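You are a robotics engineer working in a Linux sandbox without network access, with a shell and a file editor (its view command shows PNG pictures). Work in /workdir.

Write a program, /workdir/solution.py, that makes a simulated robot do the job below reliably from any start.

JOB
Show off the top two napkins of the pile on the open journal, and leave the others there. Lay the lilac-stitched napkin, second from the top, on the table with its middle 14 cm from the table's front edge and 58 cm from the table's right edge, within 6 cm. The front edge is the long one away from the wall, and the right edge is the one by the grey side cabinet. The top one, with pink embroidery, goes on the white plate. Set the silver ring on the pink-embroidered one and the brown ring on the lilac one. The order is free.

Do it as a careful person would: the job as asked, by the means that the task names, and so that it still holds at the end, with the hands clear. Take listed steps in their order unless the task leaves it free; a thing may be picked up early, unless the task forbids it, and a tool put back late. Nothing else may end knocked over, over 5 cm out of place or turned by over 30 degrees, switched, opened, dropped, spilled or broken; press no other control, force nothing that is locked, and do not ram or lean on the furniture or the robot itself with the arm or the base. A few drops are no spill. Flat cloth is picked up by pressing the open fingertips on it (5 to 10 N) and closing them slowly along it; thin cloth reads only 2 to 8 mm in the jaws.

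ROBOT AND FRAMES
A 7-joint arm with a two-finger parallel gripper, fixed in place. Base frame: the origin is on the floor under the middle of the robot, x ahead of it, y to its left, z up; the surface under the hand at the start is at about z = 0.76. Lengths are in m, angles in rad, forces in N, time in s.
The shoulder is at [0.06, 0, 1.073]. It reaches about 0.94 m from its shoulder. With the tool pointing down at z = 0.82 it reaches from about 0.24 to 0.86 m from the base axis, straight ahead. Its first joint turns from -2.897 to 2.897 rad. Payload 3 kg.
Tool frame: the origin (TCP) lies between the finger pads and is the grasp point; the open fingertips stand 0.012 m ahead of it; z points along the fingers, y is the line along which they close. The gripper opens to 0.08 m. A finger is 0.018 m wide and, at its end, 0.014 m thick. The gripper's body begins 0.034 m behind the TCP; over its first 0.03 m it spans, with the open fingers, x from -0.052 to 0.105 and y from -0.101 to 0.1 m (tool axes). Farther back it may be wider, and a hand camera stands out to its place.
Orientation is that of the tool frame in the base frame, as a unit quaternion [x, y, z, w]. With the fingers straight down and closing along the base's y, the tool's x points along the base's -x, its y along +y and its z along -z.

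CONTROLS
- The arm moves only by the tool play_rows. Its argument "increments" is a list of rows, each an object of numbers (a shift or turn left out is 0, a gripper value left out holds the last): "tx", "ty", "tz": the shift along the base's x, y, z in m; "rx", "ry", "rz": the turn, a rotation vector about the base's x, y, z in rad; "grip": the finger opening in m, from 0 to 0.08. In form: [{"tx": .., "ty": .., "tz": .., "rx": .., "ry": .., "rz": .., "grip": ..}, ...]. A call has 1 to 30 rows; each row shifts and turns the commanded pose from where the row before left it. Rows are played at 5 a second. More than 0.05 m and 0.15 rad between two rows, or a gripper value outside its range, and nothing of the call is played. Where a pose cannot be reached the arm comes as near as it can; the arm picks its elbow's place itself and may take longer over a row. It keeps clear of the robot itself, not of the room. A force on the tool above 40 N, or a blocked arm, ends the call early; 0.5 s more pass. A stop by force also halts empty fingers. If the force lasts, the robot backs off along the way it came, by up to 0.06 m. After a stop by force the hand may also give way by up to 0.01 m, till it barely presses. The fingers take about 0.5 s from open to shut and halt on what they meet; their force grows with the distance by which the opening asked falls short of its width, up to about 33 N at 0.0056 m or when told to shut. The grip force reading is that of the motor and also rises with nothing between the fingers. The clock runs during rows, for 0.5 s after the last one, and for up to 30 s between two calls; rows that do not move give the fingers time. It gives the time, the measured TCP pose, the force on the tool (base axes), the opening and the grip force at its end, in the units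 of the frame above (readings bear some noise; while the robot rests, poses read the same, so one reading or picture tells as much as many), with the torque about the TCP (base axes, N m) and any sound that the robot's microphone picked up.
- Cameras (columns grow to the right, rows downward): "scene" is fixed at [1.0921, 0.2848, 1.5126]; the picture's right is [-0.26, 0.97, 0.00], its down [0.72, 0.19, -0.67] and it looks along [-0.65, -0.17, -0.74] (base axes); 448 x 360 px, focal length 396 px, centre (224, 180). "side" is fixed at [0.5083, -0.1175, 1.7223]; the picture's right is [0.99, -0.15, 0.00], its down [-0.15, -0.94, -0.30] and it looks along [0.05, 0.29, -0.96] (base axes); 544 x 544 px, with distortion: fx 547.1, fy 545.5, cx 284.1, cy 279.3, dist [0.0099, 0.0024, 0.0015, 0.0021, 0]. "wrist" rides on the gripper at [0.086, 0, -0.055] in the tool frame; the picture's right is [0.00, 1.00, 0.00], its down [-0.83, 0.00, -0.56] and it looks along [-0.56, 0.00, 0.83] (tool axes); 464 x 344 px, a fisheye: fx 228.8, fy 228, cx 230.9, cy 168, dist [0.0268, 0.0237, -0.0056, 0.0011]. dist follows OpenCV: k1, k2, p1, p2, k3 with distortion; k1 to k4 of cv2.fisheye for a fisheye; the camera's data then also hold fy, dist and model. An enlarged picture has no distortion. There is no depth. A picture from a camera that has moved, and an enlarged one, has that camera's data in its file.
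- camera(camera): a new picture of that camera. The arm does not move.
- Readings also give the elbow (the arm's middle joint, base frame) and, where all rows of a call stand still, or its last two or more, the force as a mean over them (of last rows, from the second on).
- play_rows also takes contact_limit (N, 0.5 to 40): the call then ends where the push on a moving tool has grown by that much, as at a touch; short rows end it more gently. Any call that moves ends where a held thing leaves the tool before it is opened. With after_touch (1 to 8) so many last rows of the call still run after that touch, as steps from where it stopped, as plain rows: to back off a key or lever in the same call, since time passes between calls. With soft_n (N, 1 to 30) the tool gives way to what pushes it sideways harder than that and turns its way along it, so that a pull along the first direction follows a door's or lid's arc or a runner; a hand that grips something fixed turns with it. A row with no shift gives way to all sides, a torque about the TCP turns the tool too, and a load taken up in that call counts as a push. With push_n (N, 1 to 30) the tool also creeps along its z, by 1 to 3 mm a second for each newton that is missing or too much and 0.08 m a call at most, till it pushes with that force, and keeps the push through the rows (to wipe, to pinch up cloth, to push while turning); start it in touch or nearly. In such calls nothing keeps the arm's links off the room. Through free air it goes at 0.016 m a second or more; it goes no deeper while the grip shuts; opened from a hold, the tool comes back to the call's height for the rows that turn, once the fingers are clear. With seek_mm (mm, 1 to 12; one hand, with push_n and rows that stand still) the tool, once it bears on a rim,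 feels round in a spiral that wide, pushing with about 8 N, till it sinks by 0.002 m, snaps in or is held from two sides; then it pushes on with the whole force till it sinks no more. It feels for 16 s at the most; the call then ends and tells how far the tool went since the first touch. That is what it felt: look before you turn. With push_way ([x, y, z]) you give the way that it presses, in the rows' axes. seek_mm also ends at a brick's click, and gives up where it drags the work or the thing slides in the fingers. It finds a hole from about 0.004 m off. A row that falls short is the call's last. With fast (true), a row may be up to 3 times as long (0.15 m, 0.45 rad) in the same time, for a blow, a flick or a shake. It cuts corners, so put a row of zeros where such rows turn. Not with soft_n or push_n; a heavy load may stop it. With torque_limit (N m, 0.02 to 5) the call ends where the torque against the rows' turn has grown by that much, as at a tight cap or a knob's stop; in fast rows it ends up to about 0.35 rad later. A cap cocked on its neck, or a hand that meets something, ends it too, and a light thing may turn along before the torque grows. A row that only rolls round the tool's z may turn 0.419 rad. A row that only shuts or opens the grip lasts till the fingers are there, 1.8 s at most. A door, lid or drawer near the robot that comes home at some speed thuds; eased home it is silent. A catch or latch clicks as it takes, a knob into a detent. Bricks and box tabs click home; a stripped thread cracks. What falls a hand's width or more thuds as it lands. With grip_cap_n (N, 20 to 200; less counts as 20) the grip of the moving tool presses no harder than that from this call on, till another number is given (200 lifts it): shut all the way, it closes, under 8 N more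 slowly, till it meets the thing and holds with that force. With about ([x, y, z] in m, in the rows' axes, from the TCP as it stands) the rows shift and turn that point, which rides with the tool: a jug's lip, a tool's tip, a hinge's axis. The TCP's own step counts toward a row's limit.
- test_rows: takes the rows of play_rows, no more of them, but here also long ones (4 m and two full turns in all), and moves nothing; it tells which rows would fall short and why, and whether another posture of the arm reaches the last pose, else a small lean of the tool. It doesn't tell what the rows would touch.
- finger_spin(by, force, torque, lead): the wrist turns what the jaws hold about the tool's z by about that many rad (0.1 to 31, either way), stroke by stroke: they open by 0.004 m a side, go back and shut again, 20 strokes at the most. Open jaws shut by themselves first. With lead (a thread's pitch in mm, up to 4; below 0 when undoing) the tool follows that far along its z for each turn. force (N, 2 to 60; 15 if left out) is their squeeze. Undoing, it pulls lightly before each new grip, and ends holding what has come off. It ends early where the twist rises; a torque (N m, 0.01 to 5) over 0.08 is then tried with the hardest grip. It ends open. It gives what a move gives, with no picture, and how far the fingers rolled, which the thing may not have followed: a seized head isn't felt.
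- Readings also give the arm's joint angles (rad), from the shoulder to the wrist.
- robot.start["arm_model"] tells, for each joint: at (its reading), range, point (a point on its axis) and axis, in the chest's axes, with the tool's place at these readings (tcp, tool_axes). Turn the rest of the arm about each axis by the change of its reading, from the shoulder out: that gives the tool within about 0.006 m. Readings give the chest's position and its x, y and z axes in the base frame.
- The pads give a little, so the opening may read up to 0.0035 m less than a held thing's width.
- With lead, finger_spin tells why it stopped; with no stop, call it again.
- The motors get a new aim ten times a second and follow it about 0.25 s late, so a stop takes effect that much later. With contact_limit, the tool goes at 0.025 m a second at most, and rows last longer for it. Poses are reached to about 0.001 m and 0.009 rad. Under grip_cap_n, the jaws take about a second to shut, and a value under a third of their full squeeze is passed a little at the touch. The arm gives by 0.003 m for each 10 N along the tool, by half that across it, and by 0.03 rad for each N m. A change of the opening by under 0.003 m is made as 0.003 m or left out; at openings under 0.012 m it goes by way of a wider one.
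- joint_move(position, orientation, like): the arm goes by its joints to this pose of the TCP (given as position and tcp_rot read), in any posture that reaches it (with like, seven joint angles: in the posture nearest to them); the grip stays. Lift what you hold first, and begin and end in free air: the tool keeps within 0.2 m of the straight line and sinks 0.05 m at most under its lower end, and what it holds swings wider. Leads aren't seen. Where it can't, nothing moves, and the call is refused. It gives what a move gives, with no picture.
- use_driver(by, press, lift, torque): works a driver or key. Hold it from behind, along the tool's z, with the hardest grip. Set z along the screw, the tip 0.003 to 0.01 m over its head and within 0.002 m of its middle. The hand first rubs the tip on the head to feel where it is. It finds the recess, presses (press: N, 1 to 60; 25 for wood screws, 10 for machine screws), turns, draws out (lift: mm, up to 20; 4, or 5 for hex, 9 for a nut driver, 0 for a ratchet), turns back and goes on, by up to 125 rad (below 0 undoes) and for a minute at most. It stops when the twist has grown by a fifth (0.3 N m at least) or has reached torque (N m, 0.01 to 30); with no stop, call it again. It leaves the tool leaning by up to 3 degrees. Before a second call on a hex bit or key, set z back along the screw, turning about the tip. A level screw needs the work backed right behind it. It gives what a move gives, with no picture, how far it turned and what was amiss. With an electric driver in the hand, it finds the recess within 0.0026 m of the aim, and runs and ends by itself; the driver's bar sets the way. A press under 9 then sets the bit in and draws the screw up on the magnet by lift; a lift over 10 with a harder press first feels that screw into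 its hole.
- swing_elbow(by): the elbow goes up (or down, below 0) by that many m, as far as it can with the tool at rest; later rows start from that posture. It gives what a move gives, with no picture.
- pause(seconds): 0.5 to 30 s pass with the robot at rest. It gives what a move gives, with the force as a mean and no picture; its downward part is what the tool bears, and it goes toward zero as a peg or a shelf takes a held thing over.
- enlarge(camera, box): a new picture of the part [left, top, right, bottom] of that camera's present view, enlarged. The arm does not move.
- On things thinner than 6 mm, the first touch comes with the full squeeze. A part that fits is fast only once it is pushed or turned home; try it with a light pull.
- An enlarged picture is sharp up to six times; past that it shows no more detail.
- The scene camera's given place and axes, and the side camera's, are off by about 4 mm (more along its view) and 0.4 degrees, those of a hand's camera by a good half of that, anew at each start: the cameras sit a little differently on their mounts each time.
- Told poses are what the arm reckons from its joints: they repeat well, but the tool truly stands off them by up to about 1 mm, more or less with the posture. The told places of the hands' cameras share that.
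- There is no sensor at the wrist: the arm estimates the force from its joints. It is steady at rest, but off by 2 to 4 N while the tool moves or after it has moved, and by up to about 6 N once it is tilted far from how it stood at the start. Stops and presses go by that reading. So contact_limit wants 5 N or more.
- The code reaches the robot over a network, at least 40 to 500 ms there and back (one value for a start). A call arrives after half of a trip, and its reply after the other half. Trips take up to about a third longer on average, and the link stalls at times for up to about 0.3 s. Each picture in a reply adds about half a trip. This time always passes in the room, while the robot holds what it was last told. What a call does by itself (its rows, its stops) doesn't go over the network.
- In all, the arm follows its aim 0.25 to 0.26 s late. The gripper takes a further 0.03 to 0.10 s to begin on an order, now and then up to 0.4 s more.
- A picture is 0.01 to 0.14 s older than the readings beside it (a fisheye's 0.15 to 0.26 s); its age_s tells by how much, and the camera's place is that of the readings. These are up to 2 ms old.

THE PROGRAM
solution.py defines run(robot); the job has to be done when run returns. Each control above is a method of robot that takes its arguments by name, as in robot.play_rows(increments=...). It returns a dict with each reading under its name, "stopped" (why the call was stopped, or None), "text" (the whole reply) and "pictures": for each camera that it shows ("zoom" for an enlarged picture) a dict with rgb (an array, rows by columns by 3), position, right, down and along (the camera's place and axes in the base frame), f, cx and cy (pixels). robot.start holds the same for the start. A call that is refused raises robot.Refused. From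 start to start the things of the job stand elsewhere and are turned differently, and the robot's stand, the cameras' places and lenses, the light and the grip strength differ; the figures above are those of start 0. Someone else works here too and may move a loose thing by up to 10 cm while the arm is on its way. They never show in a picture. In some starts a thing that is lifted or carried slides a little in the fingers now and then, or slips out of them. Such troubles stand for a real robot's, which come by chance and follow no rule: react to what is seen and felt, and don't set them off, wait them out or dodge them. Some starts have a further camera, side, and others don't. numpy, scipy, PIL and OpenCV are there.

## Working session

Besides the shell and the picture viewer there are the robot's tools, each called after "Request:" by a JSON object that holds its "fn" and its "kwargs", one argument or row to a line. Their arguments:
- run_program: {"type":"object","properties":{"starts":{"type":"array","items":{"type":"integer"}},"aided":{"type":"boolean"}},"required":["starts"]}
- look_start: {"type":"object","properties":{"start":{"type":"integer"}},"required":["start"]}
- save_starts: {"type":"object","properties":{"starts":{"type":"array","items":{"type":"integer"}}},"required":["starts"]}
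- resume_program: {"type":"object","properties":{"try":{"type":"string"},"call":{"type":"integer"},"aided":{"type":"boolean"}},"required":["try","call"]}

Start 0 reads:
time_s: 0.0
position: [0.3696, 0.2905, 1.0711]
tcp_rot: [0.001, 1.0, 0.0, -0.001]
contact_force: [0.0, 0.0, 0.0]
torque: [0.0, 0.0, 0.0]
finger_gap: 0.0799
finger_force: 0.1
joint angles: [0.738, -0.37, 0.016, 2.461, 0.007, 1.052, 0.749]
elbow: [0.0308, -0.0239, 1.3969]
chest position: [0.0, 0.0001, 1.0728]
chest axes: [[1.0, -0.0002, 0.0], [0.0002, 1.0, 0.0], [0.0, 0.0, 1.0]]
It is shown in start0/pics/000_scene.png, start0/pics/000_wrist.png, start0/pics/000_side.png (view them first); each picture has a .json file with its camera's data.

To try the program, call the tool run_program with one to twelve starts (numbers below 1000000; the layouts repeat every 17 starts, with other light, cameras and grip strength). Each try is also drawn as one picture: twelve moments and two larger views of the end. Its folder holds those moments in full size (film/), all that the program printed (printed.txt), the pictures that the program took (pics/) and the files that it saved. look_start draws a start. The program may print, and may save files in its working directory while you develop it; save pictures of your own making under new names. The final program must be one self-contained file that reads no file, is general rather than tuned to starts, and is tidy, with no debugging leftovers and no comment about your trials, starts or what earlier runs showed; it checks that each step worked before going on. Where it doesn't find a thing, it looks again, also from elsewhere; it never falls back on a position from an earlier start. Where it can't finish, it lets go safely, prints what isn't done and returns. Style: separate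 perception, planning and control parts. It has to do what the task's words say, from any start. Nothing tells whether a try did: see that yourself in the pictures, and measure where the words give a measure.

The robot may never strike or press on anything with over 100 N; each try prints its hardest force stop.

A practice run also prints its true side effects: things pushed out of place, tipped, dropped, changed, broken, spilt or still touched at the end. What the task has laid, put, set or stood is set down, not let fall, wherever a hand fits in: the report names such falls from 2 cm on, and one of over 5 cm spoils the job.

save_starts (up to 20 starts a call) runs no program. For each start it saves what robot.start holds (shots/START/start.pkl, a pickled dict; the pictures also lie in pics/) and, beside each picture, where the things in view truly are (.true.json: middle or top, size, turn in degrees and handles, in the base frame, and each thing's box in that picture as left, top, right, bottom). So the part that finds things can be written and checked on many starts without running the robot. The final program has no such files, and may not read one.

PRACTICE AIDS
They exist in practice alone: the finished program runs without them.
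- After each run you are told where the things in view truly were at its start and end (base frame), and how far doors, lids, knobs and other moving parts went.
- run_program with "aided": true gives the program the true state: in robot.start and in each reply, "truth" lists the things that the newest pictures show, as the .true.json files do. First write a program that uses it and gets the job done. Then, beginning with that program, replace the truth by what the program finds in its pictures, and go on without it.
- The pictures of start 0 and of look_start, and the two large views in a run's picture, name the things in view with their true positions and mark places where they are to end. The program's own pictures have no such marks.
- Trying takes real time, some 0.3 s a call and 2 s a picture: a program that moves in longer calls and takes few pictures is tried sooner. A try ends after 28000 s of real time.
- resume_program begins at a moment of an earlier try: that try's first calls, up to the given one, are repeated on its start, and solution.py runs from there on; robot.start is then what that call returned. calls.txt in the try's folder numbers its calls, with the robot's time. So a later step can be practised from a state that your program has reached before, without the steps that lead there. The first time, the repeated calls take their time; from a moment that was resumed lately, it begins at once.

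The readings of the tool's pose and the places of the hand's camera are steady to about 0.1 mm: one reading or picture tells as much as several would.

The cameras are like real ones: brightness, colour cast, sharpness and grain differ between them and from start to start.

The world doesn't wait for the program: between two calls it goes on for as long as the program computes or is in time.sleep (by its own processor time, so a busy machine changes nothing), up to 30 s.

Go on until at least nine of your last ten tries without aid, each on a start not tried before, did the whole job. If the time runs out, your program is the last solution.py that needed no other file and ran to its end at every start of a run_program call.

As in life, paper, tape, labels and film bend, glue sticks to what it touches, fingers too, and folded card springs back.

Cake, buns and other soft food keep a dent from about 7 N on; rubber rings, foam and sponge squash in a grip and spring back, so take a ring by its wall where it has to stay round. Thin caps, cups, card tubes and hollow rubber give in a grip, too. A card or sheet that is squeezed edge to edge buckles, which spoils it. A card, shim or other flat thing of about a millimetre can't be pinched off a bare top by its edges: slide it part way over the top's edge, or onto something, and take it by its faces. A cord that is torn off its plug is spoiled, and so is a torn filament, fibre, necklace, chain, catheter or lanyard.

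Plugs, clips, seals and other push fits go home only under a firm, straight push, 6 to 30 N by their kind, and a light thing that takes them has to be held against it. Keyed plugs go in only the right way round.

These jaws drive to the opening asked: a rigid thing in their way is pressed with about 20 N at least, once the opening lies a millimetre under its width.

```bash
cd /workdir; ls -laR . | head -50; for f in start0/pics/*.json; do echo $f; cat $f; echo; done; nproc; python3 -V; pip list 2>/dev/null
```

```text
.:
total 16
drwxr-xr-x  4 agent agent 4096 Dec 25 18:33 .
drwxr-xr-x 22 root  root  4096 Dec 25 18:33 ..
drwxr-xr-x  2 agent agent 4096 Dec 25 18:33 pics
drwxr-xr-x  3 agent agent 4096 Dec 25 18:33 start0

./pics:
total 8
drwxr-xr-x 2 agent agent 4096 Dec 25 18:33 .
drwxr-xr-x 4 agent agent 4096 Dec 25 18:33 ..

./start0:
total 12
drwxr-xr-x 3 agent agent 4096 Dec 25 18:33 .
drwxr-xr-x 4 agent agent 4096 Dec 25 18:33 ..
drwxr-xr-x 2 agent agent 4096 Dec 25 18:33 pics

./start0/pics:
total 828
drwxr-xr-x 2 agent agent   4096 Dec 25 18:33 .
drwxr-xr-x 3 agent agent   4096 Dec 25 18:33 ..
-rw-r--r-- 1 agent agent    195 Jan  1  1970 000_scene.json
-rw-r--r-- 1 agent agent 219464 Jan  1  1970 000_scene.png
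-rw-r--r-- 1 agent agent    275 Jan  1  1970 000_side.json
-rw-r--r-- 1 agent agent 392129 Jan  1  1970 000_side.png
-rw-r--r-- 1 agent agent    270 Jan  1  1970 000_wrist.json
-rw-r--r-- 1 agent agent 210167 Jan  1  1970 000_wrist.png
start0/pics/000_scene.json
{"position": [1.0921, 0.2848, 1.5126], "right": [-0.2552, 0.9669, 0.0], "down": [0.7204, 0.1901, -0.667], "along": [-0.645, -0.1702, -0.745], "f": 395.9, "cx": 224.0, "cy": 180.0, "age_s": 0.051}
start0/pics/000_side.json
{"position": [0.5083, -0.1175, 1.7223], "right": [0.9883, -0.1527, 0.0], "down": [-0.1459, -0.9441, -0.2955], "along": [0.0451, 0.292, -0.9554], "f": 547.1, "cx": 284.1, "cy": 279.3, "fy": 545.5, "dist": [0.0099, 0.0024, 0.0015, 0.0021, 0], "model": "radial", "age_s": 0.045}
start0/pics/000_wrist.json
{"position": [0.2839, 0.2912, 1.1262], "right": [0.0012, 1.0, 0.0011], "down": [0.8269, -0.0017, 0.5624], "along": [0.5624, 0.0002, -0.8269], "f": 228.8, "cx": 230.9, "cy": 168.0, "fy": 228.0, "dist": [0.0268, 0.0237, -0.0056, 0.0011], "model": "fisheye", "age_s": 0.21}
2
Python 3.13.15
```

View /workdir/start0/pics/000_scene.png

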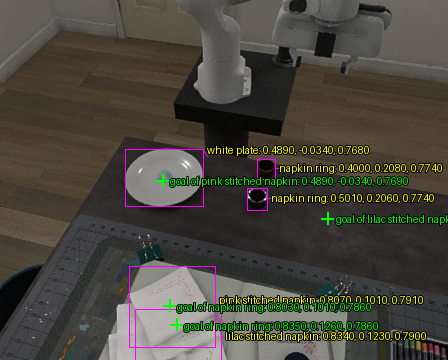

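View /workdir/start0/pics/000_wrist.png

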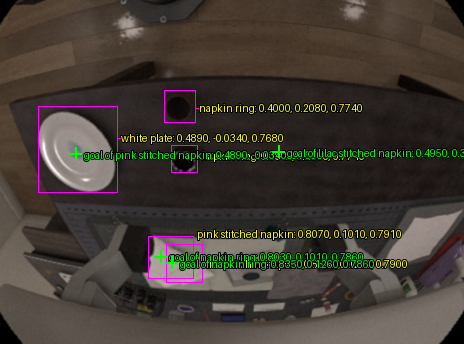

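View /workdir/start0/pics/000_side.png

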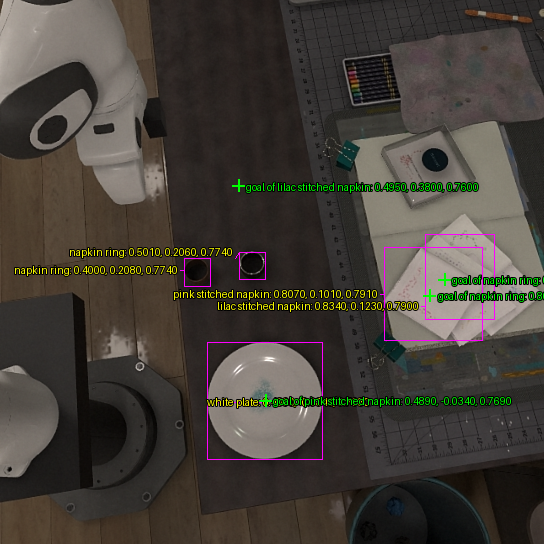

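Request:
{"fn": "save_starts", "kwargs": {
  "starts": [0,1,2,3,4,5,6,7,8,9,10,11,12,13,14,15,16]
}}

```text
shots/0: start.pkl, pics/000_scene.true.json, pics/000_wrist.true.json, pics/000_side.true.json
shots/1: start.pkl, pics/000_scene.true.json, pics/000_wrist.true.json, pics/000_side.true.json
shots/2: start.pkl, pics/000_scene.true.json, pics/000_wrist.true.json, pics/000_side.true.json
shots/3: start.pkl, pics/000_scene.true.json, pics/000_wrist.true.json, pics/000_side.true.json
shots/4: start.pkl, pics/000_scene.true.json, pics/000_wrist.true.json, pics/000_side.true.json
shots/5: start.pkl, pics/000_scene.true.json, pics/000_wrist.true.json, pics/000_side.true.json
shots/6: start.pkl, pics/000_scene.true.json, pics/000_wrist.true.json, pics/000_side.true.json
shots/7: start.pkl, pics/000_scene.true.json, pics/000_wrist.true.json, pics/000_side.true.json
shots/8: start.pkl, pics/000_scene.true.json, pics/000_wrist.true.json, pics/000_side.true.json
shots/9: start.pkl, pics/000_scene.true.json, pics/000_wrist.true.json, pics/000_side.true.json
shots/10: start.pkl, pics/000_scene.true.json, pics/000_wrist.true.json, pics/000_side.true.json
shots/11: start.pkl, pics/000_scene.true.json, pics/000_wrist.true.json, pics/000_side.true.json
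shots/12: start.pkl, pics/000_scene.true.json, pics/000_wrist.true.json, pics/000_side.true.json
shots/13: start.pkl, pics/000_scene.true.json, pics/000_wrist.true.json, pics/000_side.true.json
shots/14: start.pkl, pics/000_scene.true.json, pics/000_wrist.true.json, pics/000_side.true.json
shots/15: start.pkl, pics/000_scene.true.json, pics/000_wrist.true.json, pics/000_side.true.json
shots/16: start.pkl, pics/000_scene.true.json, pics/000_wrist.true.json, pics/000_side.true.json
```

```bash
cd /workdir; ls -R shots | head -40; python3 -c "
import numpy, scipy, cv2, PIL; print(numpy.__version__, scipy.__version__, cv2.__version__, PIL.__version__)
try:
    import matplotlib; print(matplotlib.__version__)
except Exception as e: print(e)
"; free -g
```

```text
shots:
0
1
10
11
12
13
14
15
16
2
3
4
5
6
7
8
9

shots/0:
pics
start.pkl

shots/0/pics:
000_scene.json
000_scene.png
000_scene.true.json
000_side.json
000_side.png
000_side.true.json
000_wrist.json
000_wrist.png
000_wrist.true.json

shots/1:
pics
start.pkl

shots/1/pics:
000_scene.json
2.3.5 1.16.1 4.12.0 12.3.0
No module named 'matplotlib'
               total        used        free      shared  buff/cache   available
Mem:               3           0           3           0           0           3
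Swap:              0           0           0
```

```bash
cd /workdir; cat shots/0/pics/*.true.json; python3 -c "
import pickle
s=pickle.load(open('shots/0/start.pkl','rb'))
for k,v in s.items():
    if k=='pictures':
        for c,p in v.items(): print(c,{a:(b if a!='rgb' else b.shape) for a,b in p.items()})
    else: print(k,repr(v))
"
python3 -c "
from PIL import Image
for cam,cols in (('scene',4),('wrist',4),('side',3)):
    ims=[Image.open(f'shots/{i}/pics/000_{cam}.png') for i in range(17)]
    w,h=ims[0].size
    print([im.size for im in ims])
    n=cols*3
    for k in range(0,17,n):
        M=Image.new('RGB',(w*cols,h*3))
        for j,im in enumerate(ims[k:k+n]): M.paste(im,((j%cols)*w,(j//cols)*h))
        M.save(f'pics/m_{cam}_{k}.png')
"
```

```text
{"time_s": 0.0, "things": [{"name": "pink stitched napkin", "centre": [0.807, 0.101, 0.791], "corners": [[0.894, 0.103, 0.8], [0.807, 0.188, 0.79], [0.72, 0.101, 0.783], [0.81, 0.016, 0.79]], "top_z": 0.803, "own_corners": [[0.72, 0.101, 0.783], [0.723, 0.096, 0.785], [0.726, 0.099, 0.786], [0.724, 0.102, 0.786]], "lies_open": 0.27, "box": [129, 266, 215, 347]}, {"name": "white plate", "centre": [0.489, -0.034, 0.768], "size": [0.193, 0.193, 0.017], "yaw": 40.0, "tilt": 0, "foot_top_z": [0.76, 0.777], "box": [125, 149, 203, 206]}, {"name": "lilac stitched napkin", "centre": [0.834, 0.123, 0.79], "corners": [[0.92, 0.115, 0.793], [0.842, 0.209, 0.789], [0.749, 0.127, 0.785], [0.829, 0.035, 0.787]], "top_z": 0.799, "own_corners": [[0.842, 0.209, 0.789], [0.837, 0.207, 0.79], [0.84, 0.204, 0.791], [0.842, 0.205, 0.791]], "lies_open": 0.27, "box": [135, 309, 221, 360]}, {"name": "table front strip", "top": [0.495, 0.58, 0.76], "size": [1.44, 0.25], "yaw": -90.0}, {"name": "napkin ring", "centre": [0.501, 0.206, 0.774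], "size": [0.046, 0.046, 0.028], "yaw": 124.0, "tilt": 0, "foot_top_z": [0.76, 0.788], "box": [247, 188, 267, 210]}, {"name": "napkin ring", "centre": [0.4, 0.208, 0.774], "size": [0.046, 0.046, 0.028], "yaw": 78.0, "tilt": 0, "foot_top_z": [0.76, 0.788], "box": [257, 159, 275, 179]}]}{"time_s": 0.0, "things": [{"name": "pink stitched napkin", "centre": [0.807, 0.101, 0.791], "corners": [[0.894, 0.103, 0.8], [0.807, 0.188, 0.79], [0.72, 0.101, 0.783], [0.81, 0.016, 0.79]], "top_z": 0.803, "own_corners": [[0.72, 0.101, 0.783], [0.723, 0.096, 0.785], [0.726, 0.099, 0.786], [0.724, 0.102, 0.786]], "lies_open": 0.27, "box": [384, 247, 482, 340]}, {"name": "white plate", "centre": [0.489, -0.034, 0.768], "size": [0.193, 0.193, 0.017], "yaw": 40.0, "tilt": 0, "foot_top_z": [0.76, 0.777], "box": [207, 342, 322, 459]}, {"name": "lilac stitched napkin", "centre": [0.834, 0.123, 0.79], "corners": [[0.92, 0.115, 0.793], [0.842, 0.209, 0.789], [0.749, 0.127, 0.785], [0.829, 0.035, 0.787]], "top_z": 0.799, "own_corners": [[0.842, 0.209, 0.789], [0.837, 0.207, 0.79], [0.84, 0.204, 0.791], [0.842, 0.205, 0.791]], "lies_open": 0.27, "box": [425, 234, 494, 319]}, {"name": "table front strip", "top": [0.495, 0.58, 0.76], "size": [1.44, 0.25], "yaw": -90.0}, {"name": "napkin ring", "centre": [0.501, 0.206, 0.774], "size": [0.046, 0.046, 0.028], "yaw": 124.0, "tilt": 0, "foot_top_z": [0.76, 0.788], "box": [239, 252, 265, 279]}, {"name": "napkin ring", "centre": [0.4, 0.208, 0.774], "size": [0.046, 0.046, 0.028], "yaw": 78.0, "tilt": 0, "foot_top_z": [0.76, 0.788], "box": [184, 258, 210, 286]}]}{"time_s": 0.0, "things": [{"name": "pink stitched napkin", "centre": [0.807, 0.101, 0.791], "corners": [[0.894, 0.103, 0.8], [0.807, 0.188, 0.79], [0.72, 0.101, 0.783], [0.81, 0.016, 0.79]], "top_z":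 0.803, "own_corners": [[0.72, 0.101, 0.783], [0.723, 0.096, 0.785], [0.726, 0.099, 0.786], [0.724, 0.102, 0.786]], "lies_open": 0.27, "box": [148, 236, 193, 278]}, {"name": "white plate", "centre": [0.489, -0.034, 0.768], "size": [0.193, 0.193, 0.017], "yaw": 40.0, "tilt": 0, "foot_top_z": [0.76, 0.777], "box": [38, 106, 117, 192]}, {"name": "lilac stitched napkin", "centre": [0.834, 0.123, 0.79], "corners": [[0.92, 0.115, 0.793], [0.842, 0.209, 0.789], [0.749, 0.127, 0.785], [0.829, 0.035, 0.787]], "top_z": 0.799, "own_corners": [[0.842, 0.209, 0.789], [0.837, 0.207, 0.79], [0.84, 0.204, 0.791], [0.842, 0.205, 0.791]], "lies_open": 0.27, "box": [166, 244, 202, 282]}, {"name": "table front strip", "top": [0.495, 0.58, 0.76], "size": [1.44, 0.25], "yaw": -90.0}, {"name": "napkin ring", "centre": [0.501, 0.206, 0.774], "size": [0.046, 0.046, 0.028], "yaw": 124.0, "tilt": 0, "foot_top_z": [0.76, 0.788], "box": [171, 145, 197, 172]}, {"name": "napkin ring", "centre": [0.4, 0.208, 0.774], "size": [0.046, 0.046, 0.028], "yaw": 78.0, "tilt": 0, "foot_top_z": [0.76, 0.788], "box": [164, 90, 195, 122]}]}stopped None
text 'time_s: 0.0\nposition: [0.3696, 0.2905, 1.0711]\ntcp_rot: [0.001, 1.0, 0.0, -0.001]\ncontact_force: [0.0, 0.0, 0.0]\ntorque: [0.0, 0.0, 0.0]\nfinger_gap: 0.0799\nfinger_force: 0.1\njoint angles: [0.738, -0.37, 0.016, 2.461, 0.007, 1.052, 0.749]\nelbow: [0.0308, -0.0239, 1.3969]\nchest position: [0.0, 0.0001, 1.0728]\nchest axes: [[1.0, -0.0002, 0.0], [0.0002, 1.0, 0.0], [0.0, 0.0, 1.0]]'
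time_s 0.0
position [0.3696, 0.2905, 1.0711]
tcp_rot [0.001, 1.0, 0.0, -0.001]
contact_force [0.0, 0.0, 0.0]
torque [0.0, 0.0, 0.0]
finger_gap 0.0799
finger_force 0.1
joint angles [0.738, -0.37, 0.016, 2.461, 0.007, 1.052, 0.749]
elbow [0.0308, -0.0239, 1.3969]
chest position [0.0, 0.0001, 1.0728]
chest axes [[1.0, -0.0002, 0.0], [0.0002, 1.0, 0.0], [0.0, 0.0, 1.0]]
scene {'position': array([1.0921, 0.2848, 1.5126]), 'right': array([-0.2552,  0.9669,  0.    ]), 'down': array([ 0.7204,  0.1901, -0.667 ]), 'along': array([-0.645 , -0.1702, -0.745 ]), 'f': 395.9, 'cx': 224.0, 'cy': 180.0, 'age_s': 0.051, 'rgb': (360, 448, 3)}
wrist {'position': array([0.2839, 0.2912, 1.1262]), 'right': array([0.0012, 1.    , 0.0011]), 'down': array([ 0.8269, -0.0017,  0.5624]), 'along': array([ 5.624e-01,  2.000e-04, -8.269e-01]), 'f': 228.8, 'cx': 230.9, 'cy': 168.0, 'fy': 228.0, 'dist': array([ 0.0268,  0.0237, -0.0056,  0.0011]), 'model': 'fisheye', 'age_s': 0.21, 'rgb': (344, 464, 3)}
side {'position': array([ 0.5083, -0.1175,  1.7223]), 'right': array([ 0.9883, -0.1527,  0.    ]), 'down': array([-0.1459, -0.9441, -0.2955]), 'along': array([ 0.0451,  0.292 , -0.9554]), 'f': 547.1, 'cx': 284.1, 'cy': 279.3, 'fy': 545.5, 'dist': array([0.0099, 0.0024, 0.0015, 0.0021, 0.    ]), 'model': 'radial', 'age_s': 0.045, 'rgb': (544, 544, 3)}
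arm_model {'at': [0.73827, -0.37071, 0.01484, 2.46126, 0.00716, 1.05191, 0.74944], 'range': [[-2.86234, 2.86234], [-1.72788, 1.72788], [-2.86234, 2.86234], [0.10472, 3.03687], [-2.86234, 2.86234], [-0.57596, 3.12414], [-3.64774, 2.07694]], 'point': [[0.06, 0.0, 0.0], [0.06, 0.0, 0.0], [-0.0247, -0.077, 0.2945], [0.0314, -0.0244, 0.3244], [0.3051, 0.2308, 0.2053], [0.3051, 0.2308, 0.2053], [0.3695, 0.2907, 0.0982]], 'axis': [[0.0, 0.0, 1.0], [-0.673, 0.7397, 0.0], [-0.2679, -0.2438, 0.9321], [-0.6831, 0.7303, -0.0054], [0.6356, 0.591, -0.4967], [-0.6806, 0.7327, 0.0008], [-0.0012, 0.0, -1.0]], 'slides': [False, False, False, False, False, False, False], 'tcp': [0.3694, 0.2907, -0.0018], 'tool_axes': [[-1.0, 0.0008, 0.0012], [0.0008, 1.0, 0.0], [-0.0012, 0.0, -1.0]]}
[(448, 360), (448, 360), (448, 360), (448, 360), (448, 360), (448, 360), (448, 360), (448, 360), (448, 360), (448, 360), (448, 360), (448, 360), (448, 360), (448, 360), (448, 360), (448, 360), (448, 360)]
[(464, 344), (464, 344), (464, 344), (464, 344), (464, 344), (464, 344), (464, 344), (464, 344), (464, 344), (464, 344), (464, 344), (464, 344), (464, 344), (464, 344), (464, 344), (464, 344), (464, 344)]
[(544, 544), (544, 544), (544, 544), (544, 544), (544, 544), (544, 544), (544, 544), (544, 544), (544, 544), (544, 544), (544, 544), (544, 544), (544, 544), (544, 544), (544, 544), (544, 544), (544, 544)]
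```

View /workdir/pics/m_scene_0.png

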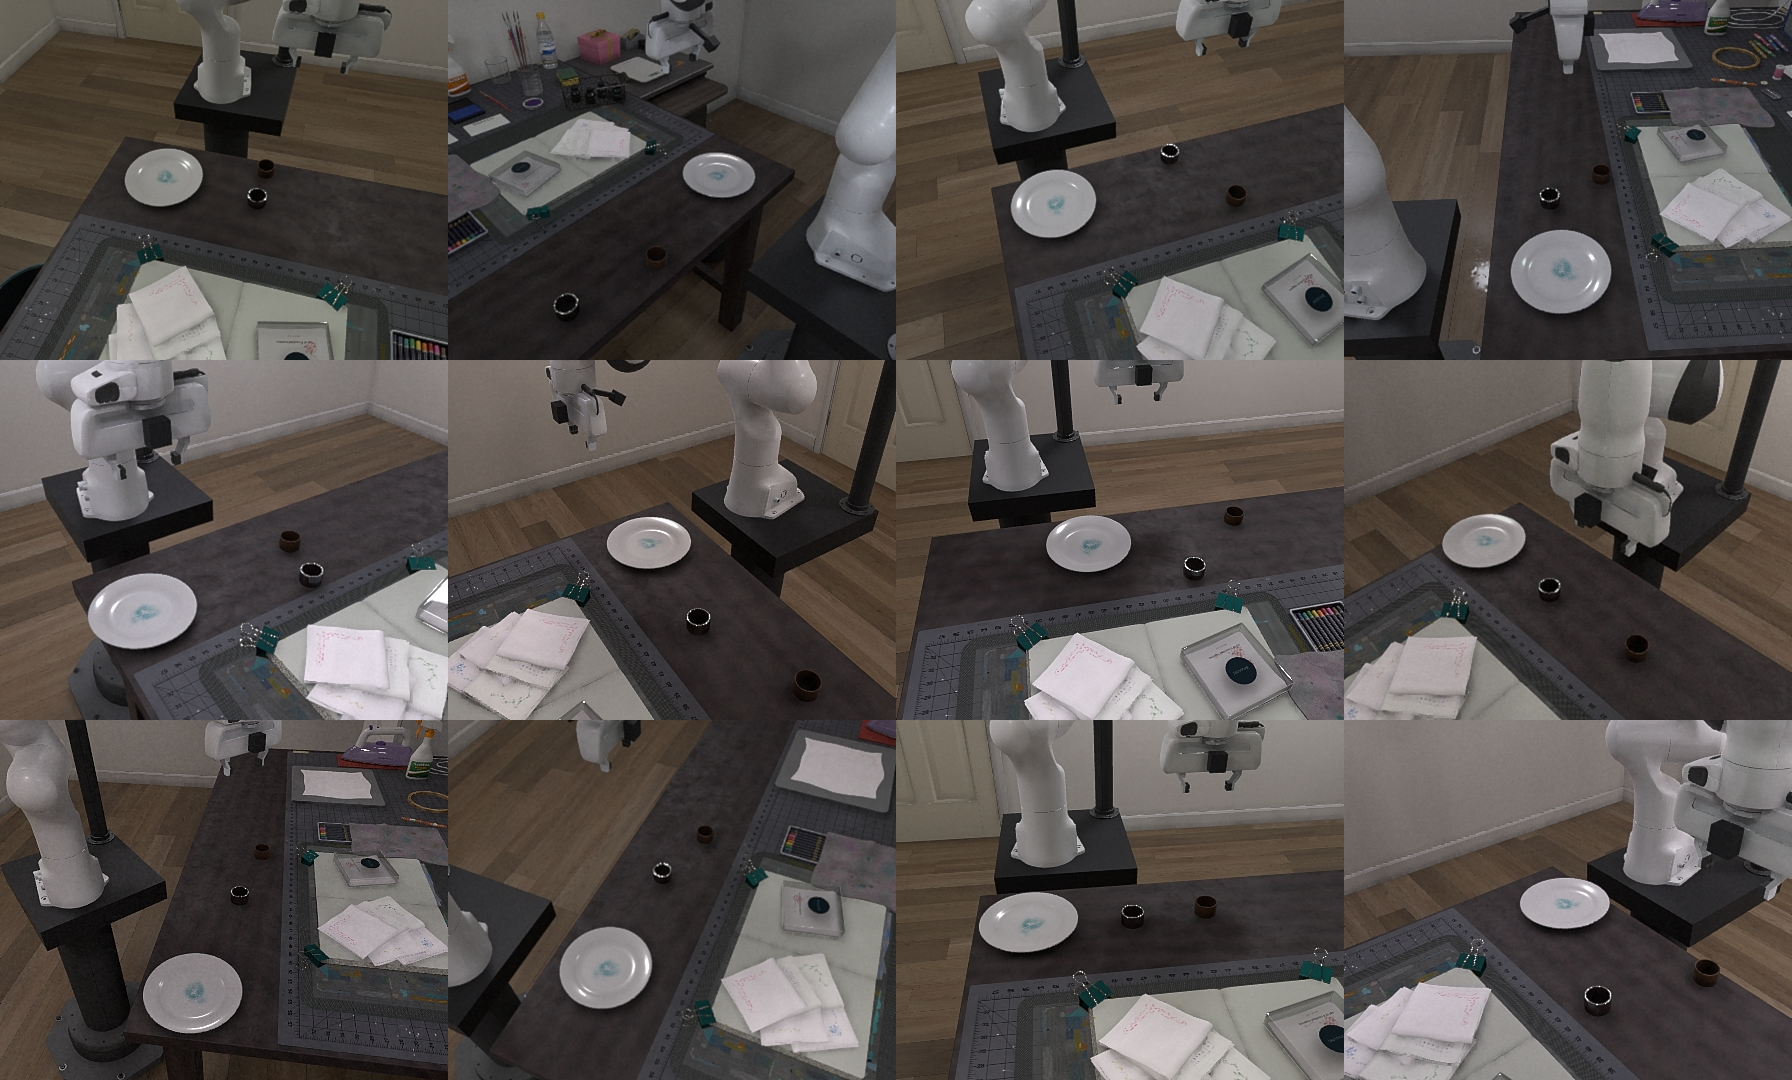

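View /workdir/pics/m_side_0.png

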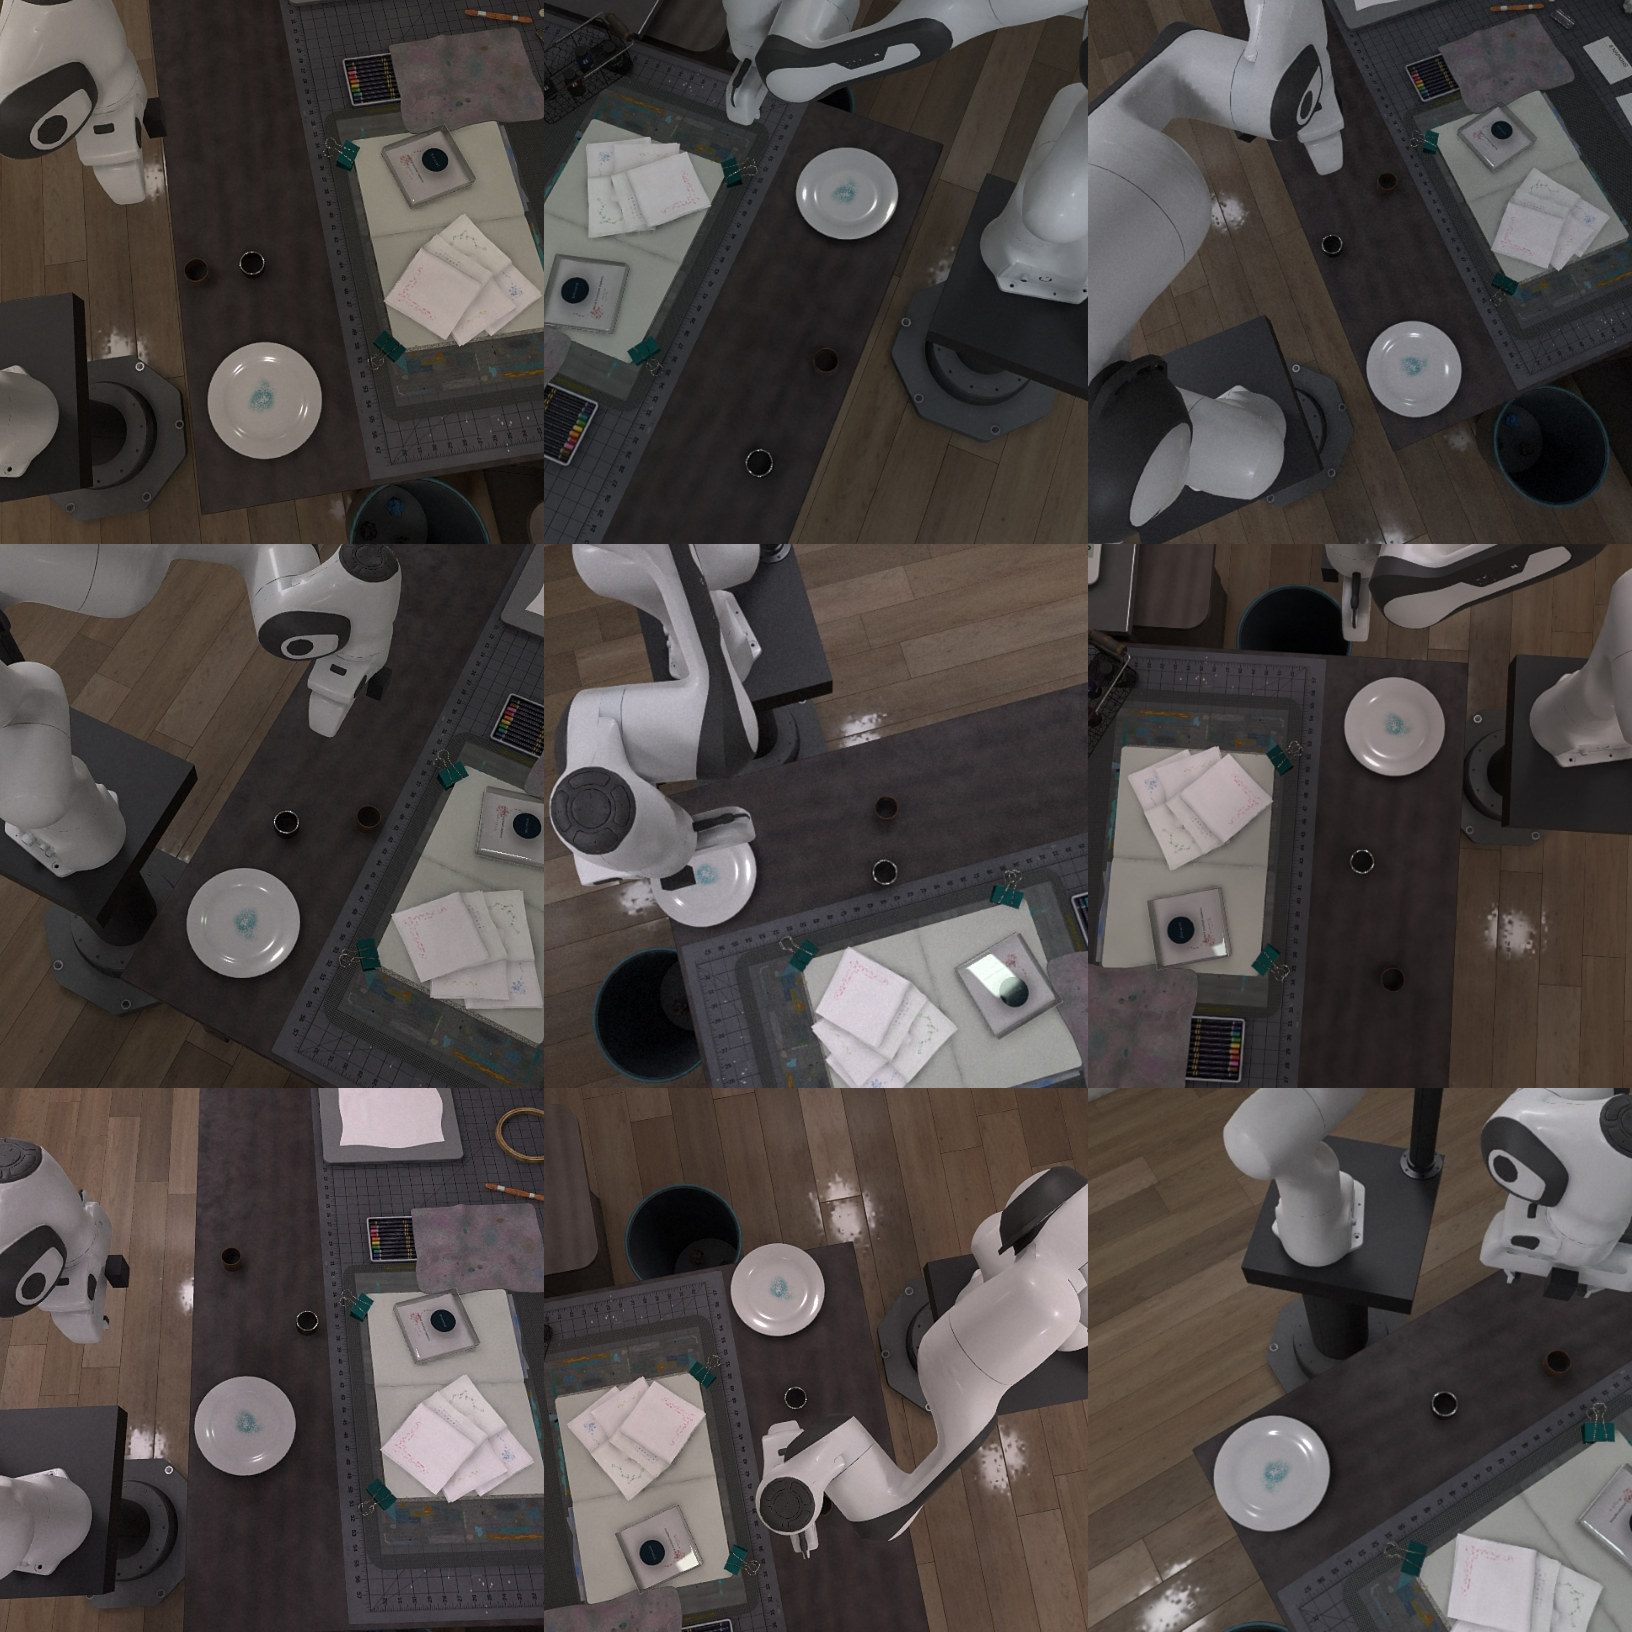

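```bash
cd /workdir; python3 -c "
import json,pickle,numpy as np
for i in range(17):
    s=pickle.load(open(f'shots/{i}/start.pkl','rb'))
    T={}
    th=json.load(open(f'shots/{i}/pics/000_side.true.json'))['things']
    print(i,s['position'],s['tcp_rot'],s['chest position'], 'scene',s['pictures']['scene']['position'], 'side',s['pictures']['side']['position'])
    for t in th:
        if 'corners' in t:
            c=np.array(t['corners']); e=c[1]-c[0]
            print('    ',t['name'][:5],t['centre'],t['top_z'],round(np.degrees(np.arctan2(e[1],e[0]))%90),np.linalg.norm(e[:2]).round(3), c[:,2])
        elif 'top' in t: print('    ',t['name'],t['top'],t['size'],t['yaw'])
        else: print('    ',t['name'],t['centre'],t['size'])
"
```

```text
0 [0.3696, 0.2905, 1.0711] [0.001, 1.0, 0.0, -0.001] [0.0, 0.0001, 1.0728] scene [1.0921 0.2848 1.5126] side [ 0.5083 -0.1175  1.7223]
     pink  [0.807, 0.101, 0.791] 0.803 46 0.122 [0.8   0.79  0.783 0.79 ]
     white plate [0.489, -0.034, 0.768] [0.193, 0.193, 0.017]
     lilac [0.834, 0.123, 0.79] 0.799 40 0.122 [0.793 0.789 0.785 0.787]
     table front strip [0.495, 0.58, 0.76] [1.44, 0.25] -90.0
     napkin ring [0.501, 0.206, 0.774] [0.046, 0.046, 0.028]
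     napkin ring [0.4, 0.208, 0.774] [0.046, 0.046, 0.028]
1 [0.5355, 0.031, 1.0519] [0.001, 1.0, 0.002, 0.0] [-0.0002, -0.0001, 1.073] scene [-0.0923  0.7206  1.4283] side [0.1896 0.6416 2.0658]
     pink  [0.707, 0.151, 0.791] 0.803 46 0.122 [0.8   0.79  0.783 0.79 ]
     white plate [0.396, 0.027, 0.768] [0.193, 0.193, 0.017]
     lilac [0.734, 0.173, 0.79] 0.799 40 0.122 [0.793 0.789 0.785 0.787]
     table front strip [0.395, 0.63, 0.76] [1.44, 0.25] -90.0
     napkin ring [0.349, 0.549, 0.774] [0.046, 0.046, 0.028]
     napkin ring [0.311, 0.347, 0.774] [0.046, 0.046, 0.028]Traceback (most recent call last):
  File "<string>", line 13, in <module>
    else: print('    ',t['name'],t['centre'],t['size'])
                                             ~^^^^^^^^
KeyError: 'size'
```

```bash
cd /workdir; python3 -c "
import json,pickle,numpy as np
for i in range(17):
    s=pickle.load(open(f'shots/{i}/start.pkl','rb'))
    th=[]
    for c in ('side','scene','wrist'):
        for t in json.load(open(f'shots/{i}/pics/000_{c}.true.json'))['things']:
            t.pop('box',None)
            if t not in th: th.append(t)
    print(i,s['position'],s['tcp_rot'],s['chest position'][2])
    for t in sorted(th,key=lambda t:t['name']):
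        if 'corners' in t:
            c=np.array(t['corners']); e=c[1]-c[0]
            print('    ',t['name'][:5],t['centre'],t['top_z'],round(np.degrees(np.arctan2(e[1],e[0]))%90),end=';')
        elif 'top' in t: print('  strip',t['top'],t['yaw'],end=';')
        else: print('  ',t['name'][-5:],t.get('centre',t),end=';')
    print()
"
```

```text
0 [0.3696, 0.2905, 1.0711] [0.001, 1.0, 0.0, -0.001] 1.0728
     lilac [0.834, 0.123, 0.79] 0.799 40;    ring [0.501, 0.206, 0.774];    ring [0.4, 0.208, 0.774];     pink  [0.807, 0.101, 0.791] 0.803 46;  strip [0.495, 0.58, 0.76] -90.0;   plate [0.489, -0.034, 0.768];
1 [0.5355, 0.031, 1.0519] [0.001, 1.0, 0.002, 0.0] 1.073
   urnal [0.769, 0.166, 0.775];    clip [0.602, 0.061, 0.78];     blue  [0.816, 0.143, 0.785] 0.789 30;     green [0.779, 0.21, 0.786] 0.794 28;     lilac [0.734, 0.173, 0.79] 0.799 40;    ring [0.349, 0.549, 0.774];    ring [0.311, 0.347, 0.774];     pink  [0.707, 0.151, 0.791] 0.803 46;   lever [0.614, 0.07, 0.788];   board [0.777, 0.129, 0.767];  strip [0.395, 0.63, 0.76] -90.0;   plate [0.396, 0.027, 0.768];     yello [0.765, 0.132, 0.788] 0.794 24;
2 [0.3745, 0.3724, 1.0819] [0.0, 1.0, 0.0, 0.0] 1.0728
    clip [0.649, 0.456, 0.78];   lever [0.662, 0.448, 0.788];     lilac [0.784, 0.173, 0.79] 0.799 40;    ring [0.356, 0.295, 0.774];    ring [0.528, 0.39, 0.774];     pink  [0.757, 0.151, 0.791] 0.803 46;  strip [0.445, 0.63, 0.76] -90.0;   plate [0.413, -0.016, 0.768];
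3 [0.4306, 0.2845, 1.0656] [0.0, 1.0, 0.0, 0.0] 1.0733
    clip [0.599, 0.406, 0.78];    clip [0.602, 0.011, 0.78];   n box [0.754, 0.345, 0.795];   cover [0.77, 0.325, 0.776];   lever [0.612, 0.398, 0.788];     lilac [0.734, 0.123, 0.79] 0.799 40;   x lid [0.75, 0.344, 0.808];    ring [0.385, 0.171, 0.774];    ring [0.511, 0.248, 0.774];     pink  [0.707, 0.101, 0.791] 0.803 46;     red s [0.754, 0.345, 0.786] 0.793 14;   lever [0.614, 0.02, 0.788];  strip [0.395, 0.58, 0.76] -90.0;   plate [0.402, -0.023, 0.768];
4 [0.4795, -0.0794, 1.054] [0.0, 1.0, 0.0, 0.0] 1.073
    clip [0.652, 0.011, 0.78];     lilac [0.784, 0.123, 0.79] 0.799 40;    ring [0.563, 0.2, 0.774];    ring [0.45, 0.237, 0.774];     pink  [0.757, 0.101, 0.791] 0.803 46;   lever [0.664, 0.02, 0.788];  strip [0.445, 0.58, 0.76] -90.0;   plate [0.474, -0.117, 0.768];
5 [0.4715, -0.1126, 0.995] [-0.001, 1.0, 0.0, 0.0] 1.0729
    clip [0.602, 0.111, 0.78];     lilac [0.734, 0.223, 0.79] 0.799 40;    ring [0.446, 0.305, 0.774];    ring [0.376, 0.518, 0.774];     pink  [0.707, 0.201, 0.791] 0.803 46;   lever [0.614, 0.12, 0.788];  strip [0.395, 0.68, 0.76] -90.0;   plate [0.4, 0.041, 0.768];
6 [0.223, 0.3152, 1.0232] [0.0, 1.0, 0.0, 0.0] 1.0729
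     lilac [0.784, 0.123, 0.79] 0.799 40;    ring [0.549, 0.368, 0.774];    ring [0.394, 0.526, 0.774];     pink  [0.757, 0.101, 0.791] 0.803 46;  strip [0.445, 0.58, 0.76] -90.0;   plate [0.42, 0.16, 0.768];
7 [0.5002, 0.2475, 1.0203] [0.0, 1.0, 0.0, 0.0] 1.0732
    clip [0.649, 0.406, 0.78];    clip [0.652, 0.011, 0.78];   n box [0.804, 0.344, 0.795];   board [0.819, 0.359, 0.767];     green [0.829, 0.16, 0.786] 0.794 28;   cover [0.82, 0.325, 0.776];   lever [0.662, 0.398, 0.788];     lilac [0.784, 0.123, 0.79] 0.799 40;   x lid [0.8, 0.343, 0.808];    ring [0.487, 0.103, 0.774];    ring [0.476, 0.323, 0.774];     pink  [0.757, 0.101, 0.791] 0.803 46;     red s [0.804, 0.345, 0.786] 0.793 14;   lever [0.664, 0.02, 0.788];  strip [0.445, 0.58, 0.76] -90.0;   plate [0.483, -0.124, 0.768];
8 [0.2618, 0.405, 1.0546] [-0.001, 1.0, 0.0, 0.0] 1.073
    clip [0.348, 0.57, 0.78];   n box [0.501, 0.636, 0.795];   cover [0.526, 0.633, 0.776];   lever [0.363, 0.573, 0.788];     lilac [0.644, 0.465, 0.79] 0.799 85;   x lid [0.499, 0.632, 0.808];    ring [0.372, 0.311, 0.774];    ring [0.251, 0.493, 0.774];     pink  [0.64, 0.43, 0.791] 0.803 0;     red s [0.5, 0.636, 0.786] 0.793 59;  strip [0.081, 0.548, 0.76] -45.0;   plate [0.547, 0.051, 0.768];
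9 [0.2748, 0.418, 1.0602] [0.0, 1.0, 0.0, 0.0] 1.073
    clip [0.599, 0.456, 0.78];   lever [0.612, 0.448, 0.788];     lilac [0.734, 0.173, 0.79] 0.799 40;    ring [0.392, 0.376, 0.774];    ring [0.442, 0.549, 0.774];     pink  [0.707, 0.151, 0.791] 0.803 46;  strip [0.395, 0.63, 0.76] -90.0;   plate [0.385, 0.093, 0.768];
10 [0.2459, 0.3425, 0.9808] [0.0, 1.0, 0.0, 0.0] 1.0731
    clip [0.599, 0.456, 0.78];   lever [0.612, 0.448, 0.788];     lilac [0.734, 0.173, 0.79] 0.799 40;    ring [0.4, 0.165, 0.774];    ring [0.386, 0.32, 0.774];     pink  [0.707, 0.151, 0.791] 0.803 46;  strip [0.395, 0.63, 0.76] -90.0;   plate [0.386, -0.04, 0.768];
11 [0.3793, 0.4114, 1.0409] [0.001, 1.0, 0.0, 0.0] 1.0729
    clip [0.599, 0.456, 0.78];   lever [0.612, 0.448, 0.788];     lilac [0.734, 0.173, 0.79] 0.799 40;   x lid [0.75, 0.393, 0.808];    ring [0.492, 0.278, 0.774];    ring [0.296, 0.349, 0.774];     pink  [0.707, 0.151, 0.791] 0.803 46;  strip [0.395, 0.63, 0.76] -90.0;   plate [0.351, 0.013, 0.768];
12 [0.4009, 0.2735, 1.0062] [0.001, 1.0, 0.0, 0.0] 1.073
    clip [0.649, 0.456, 0.78];    clip [0.652, 0.061, 0.78];   lever [0.662, 0.448, 0.788];     lilac [0.784, 0.173, 0.79] 0.799 40;    ring [0.554, 0.285, 0.774];    ring [0.478, 0.249, 0.774];     pink  [0.757, 0.151, 0.791] 0.803 46;   lever [0.664, 0.07, 0.788];  strip [0.445, 0.63, 0.76] -90.0;   plate [0.432, -0.039, 0.768];
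13 [0.0039, 0.3934, 1.0064] [-0.001, 1.0, 0.0, 0.0] 1.073
     lilac [0.467, 0.642, 0.79] 0.799 85;    ring [0.205, 0.488, 0.774];    ring [0.076, 0.515, 0.774];     pink  [0.463, 0.607, 0.791] 0.803 1;  strip [-0.096, 0.725, 0.76] -45.0;   plate [0.266, 0.274, 0.768];
14 [0.5177, -0.092, 1.0132] [0.0, 1.0, 0.0, 0.0] 1.0731
    clip [0.602, 0.111, 0.78];     lilac [0.734, 0.223, 0.79] 0.799 40;    ring [0.361, 0.683, 0.774];    ring [0.314, 0.302, 0.774];     pink  [0.707, 0.201, 0.791] 0.803 46;   lever [0.614, 0.12, 0.788];   board [0.777, 0.179, 0.767];  strip [0.395, 0.68, 0.76] -90.0;   plate [0.358, 0.081, 0.768];     yello [0.765, 0.182, 0.788] 0.794 24;
15 [0.4809, -0.1558, 1.057] [-0.001, 1.0, 0.0, -0.001] 1.0731
    clip [0.602, 0.111, 0.78];     lilac [0.734, 0.223, 0.79] 0.799 40;    ring [0.3, 0.378, 0.774];    ring [0.392, 0.202, 0.774];     pink  [0.707, 0.201, 0.791] 0.803 46;   lever [0.614, 0.12, 0.788];  strip [0.395, 0.68, 0.76] -90.0;   plate [0.431, 0.014, 0.768];
16 [0.4299, -0.1234, 0.9777] [-0.001, 1.0, 0.001, -0.001] 1.0731
    clip [0.652, 0.061, 0.78];     lilac [0.784, 0.173, 0.79] 0.799 40;    ring [0.517, 0.236, 0.774];    ring [0.53, 0.39, 0.774];     pink  [0.757, 0.151, 0.791] 0.803 46;   lever [0.664, 0.07, 0.788];  strip [0.445, 0.63, 0.76] -90.0;   plate [0.465, -0.028, 0.768];
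```

```bash
mkdir -p /workdir/dev; cd /workdir; cat > dev/base.py <<'EOF'
import pickle, json
import numpy as np, cv2
from scipy.spatial.transform import Rotation as Rot

def down(yaw, tilt=0.0):
    """tool pointing down; yaw = direction that the wrist camera looks to; tilt>0 leans fingers toward the camera side"""
    return Rot.from_euler('z', yaw) * Rot.from_euler('y', np.pi + tilt)

class Arm:
    def __init__(s, robot):
        s.r = robot; s.last = robot.start; s.n = 0
    @property
    def p(s): return np.array(s.last['position'])
    @property
    def R(s): return Rot.from_quat(s.last['tcp_rot'])
    def play(s, rows, **kw):
        s.last = s.r.play_rows(increments=rows, **kw)
        s.show()
        return s.last
    def show(s, tag=''):
        l = s.last
        print(tag, 't', l['time_s'], 'p', l['position'], 'F', l['contact_force'], 'gap', l['finger_gap'], 'gf', l['finger_force'], 'stop', l['stopped'], list(l.get('pictures', {})))
    def move(s, p=None, R=None, step=0.04, turn=0.12, grip=None, **kw):
        p = s.p if p is None else np.array(p, float)
        R = s.R if R is None else R
        d = p - s.p; w = (R * s.R.inv()).as_rotvec()
        n = max(1, int(np.ceil(max(np.linalg.norm(d) / step, np.linalg.norm(w) / turn))))
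        row = dict(zip(('tx', 'ty', 'tz', 'rx', 'ry', 'rz'), map(float, np.r_[d, w] / n)))
        if grip is not None: row['grip'] = grip
        while n > 0:
            s.play([row] * min(n, 30), **kw); n -= 30
            if s.last['stopped']: break
        return s.last
    def truth(s, name, rep=None):
        return [t for t in (rep or s.last).get('truth', []) if name in t['name']]
EOF
cat > dev/e1.py <<'EOF'
def run(robot):
    a = Arm(robot)
    print(robot.start.get('truth'))
    pk = a.truth('pink')[0]
    c = np.array(pk['centre'])
    a.move([c[0]-0.05, c[1], 1.0], down(0, 0.0))
    print(a.last['text']); print(a.last.keys())
    r = robot.camera(camera='wrist'); print(r['text']); print(r.keys())
    r = robot.enlarge(camera='wrist', box=[150, 60, 310, 200]); print(r['text']); print({k:v for k,v in r['pictures']['zoom'].items() if k!='rgb'}, r['pictures']['zoom']['rgb'].shape)
    a.move([c[0]-0.02, c[1], 0.90], down(0, 0.0))
    r = robot.camera(camera='wrist')
    r = robot.enlarge(camera='wrist', box=[130, 40, 330, 240])
    a.move([c[0]-0.12, c[1], 0.84], down(0, 0.0))
    r = robot.enlarge(camera='wrist', box=[130, 130, 330, 280])
    r = robot.enlarge(camera='side', box=[370, 200, 544, 360])
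    r = robot.enlarge(camera='scene', box=[100, 250, 240, 360])
EOF
cat dev/base.py dev/e1.py > solution.py
```

```text
(no output)
```

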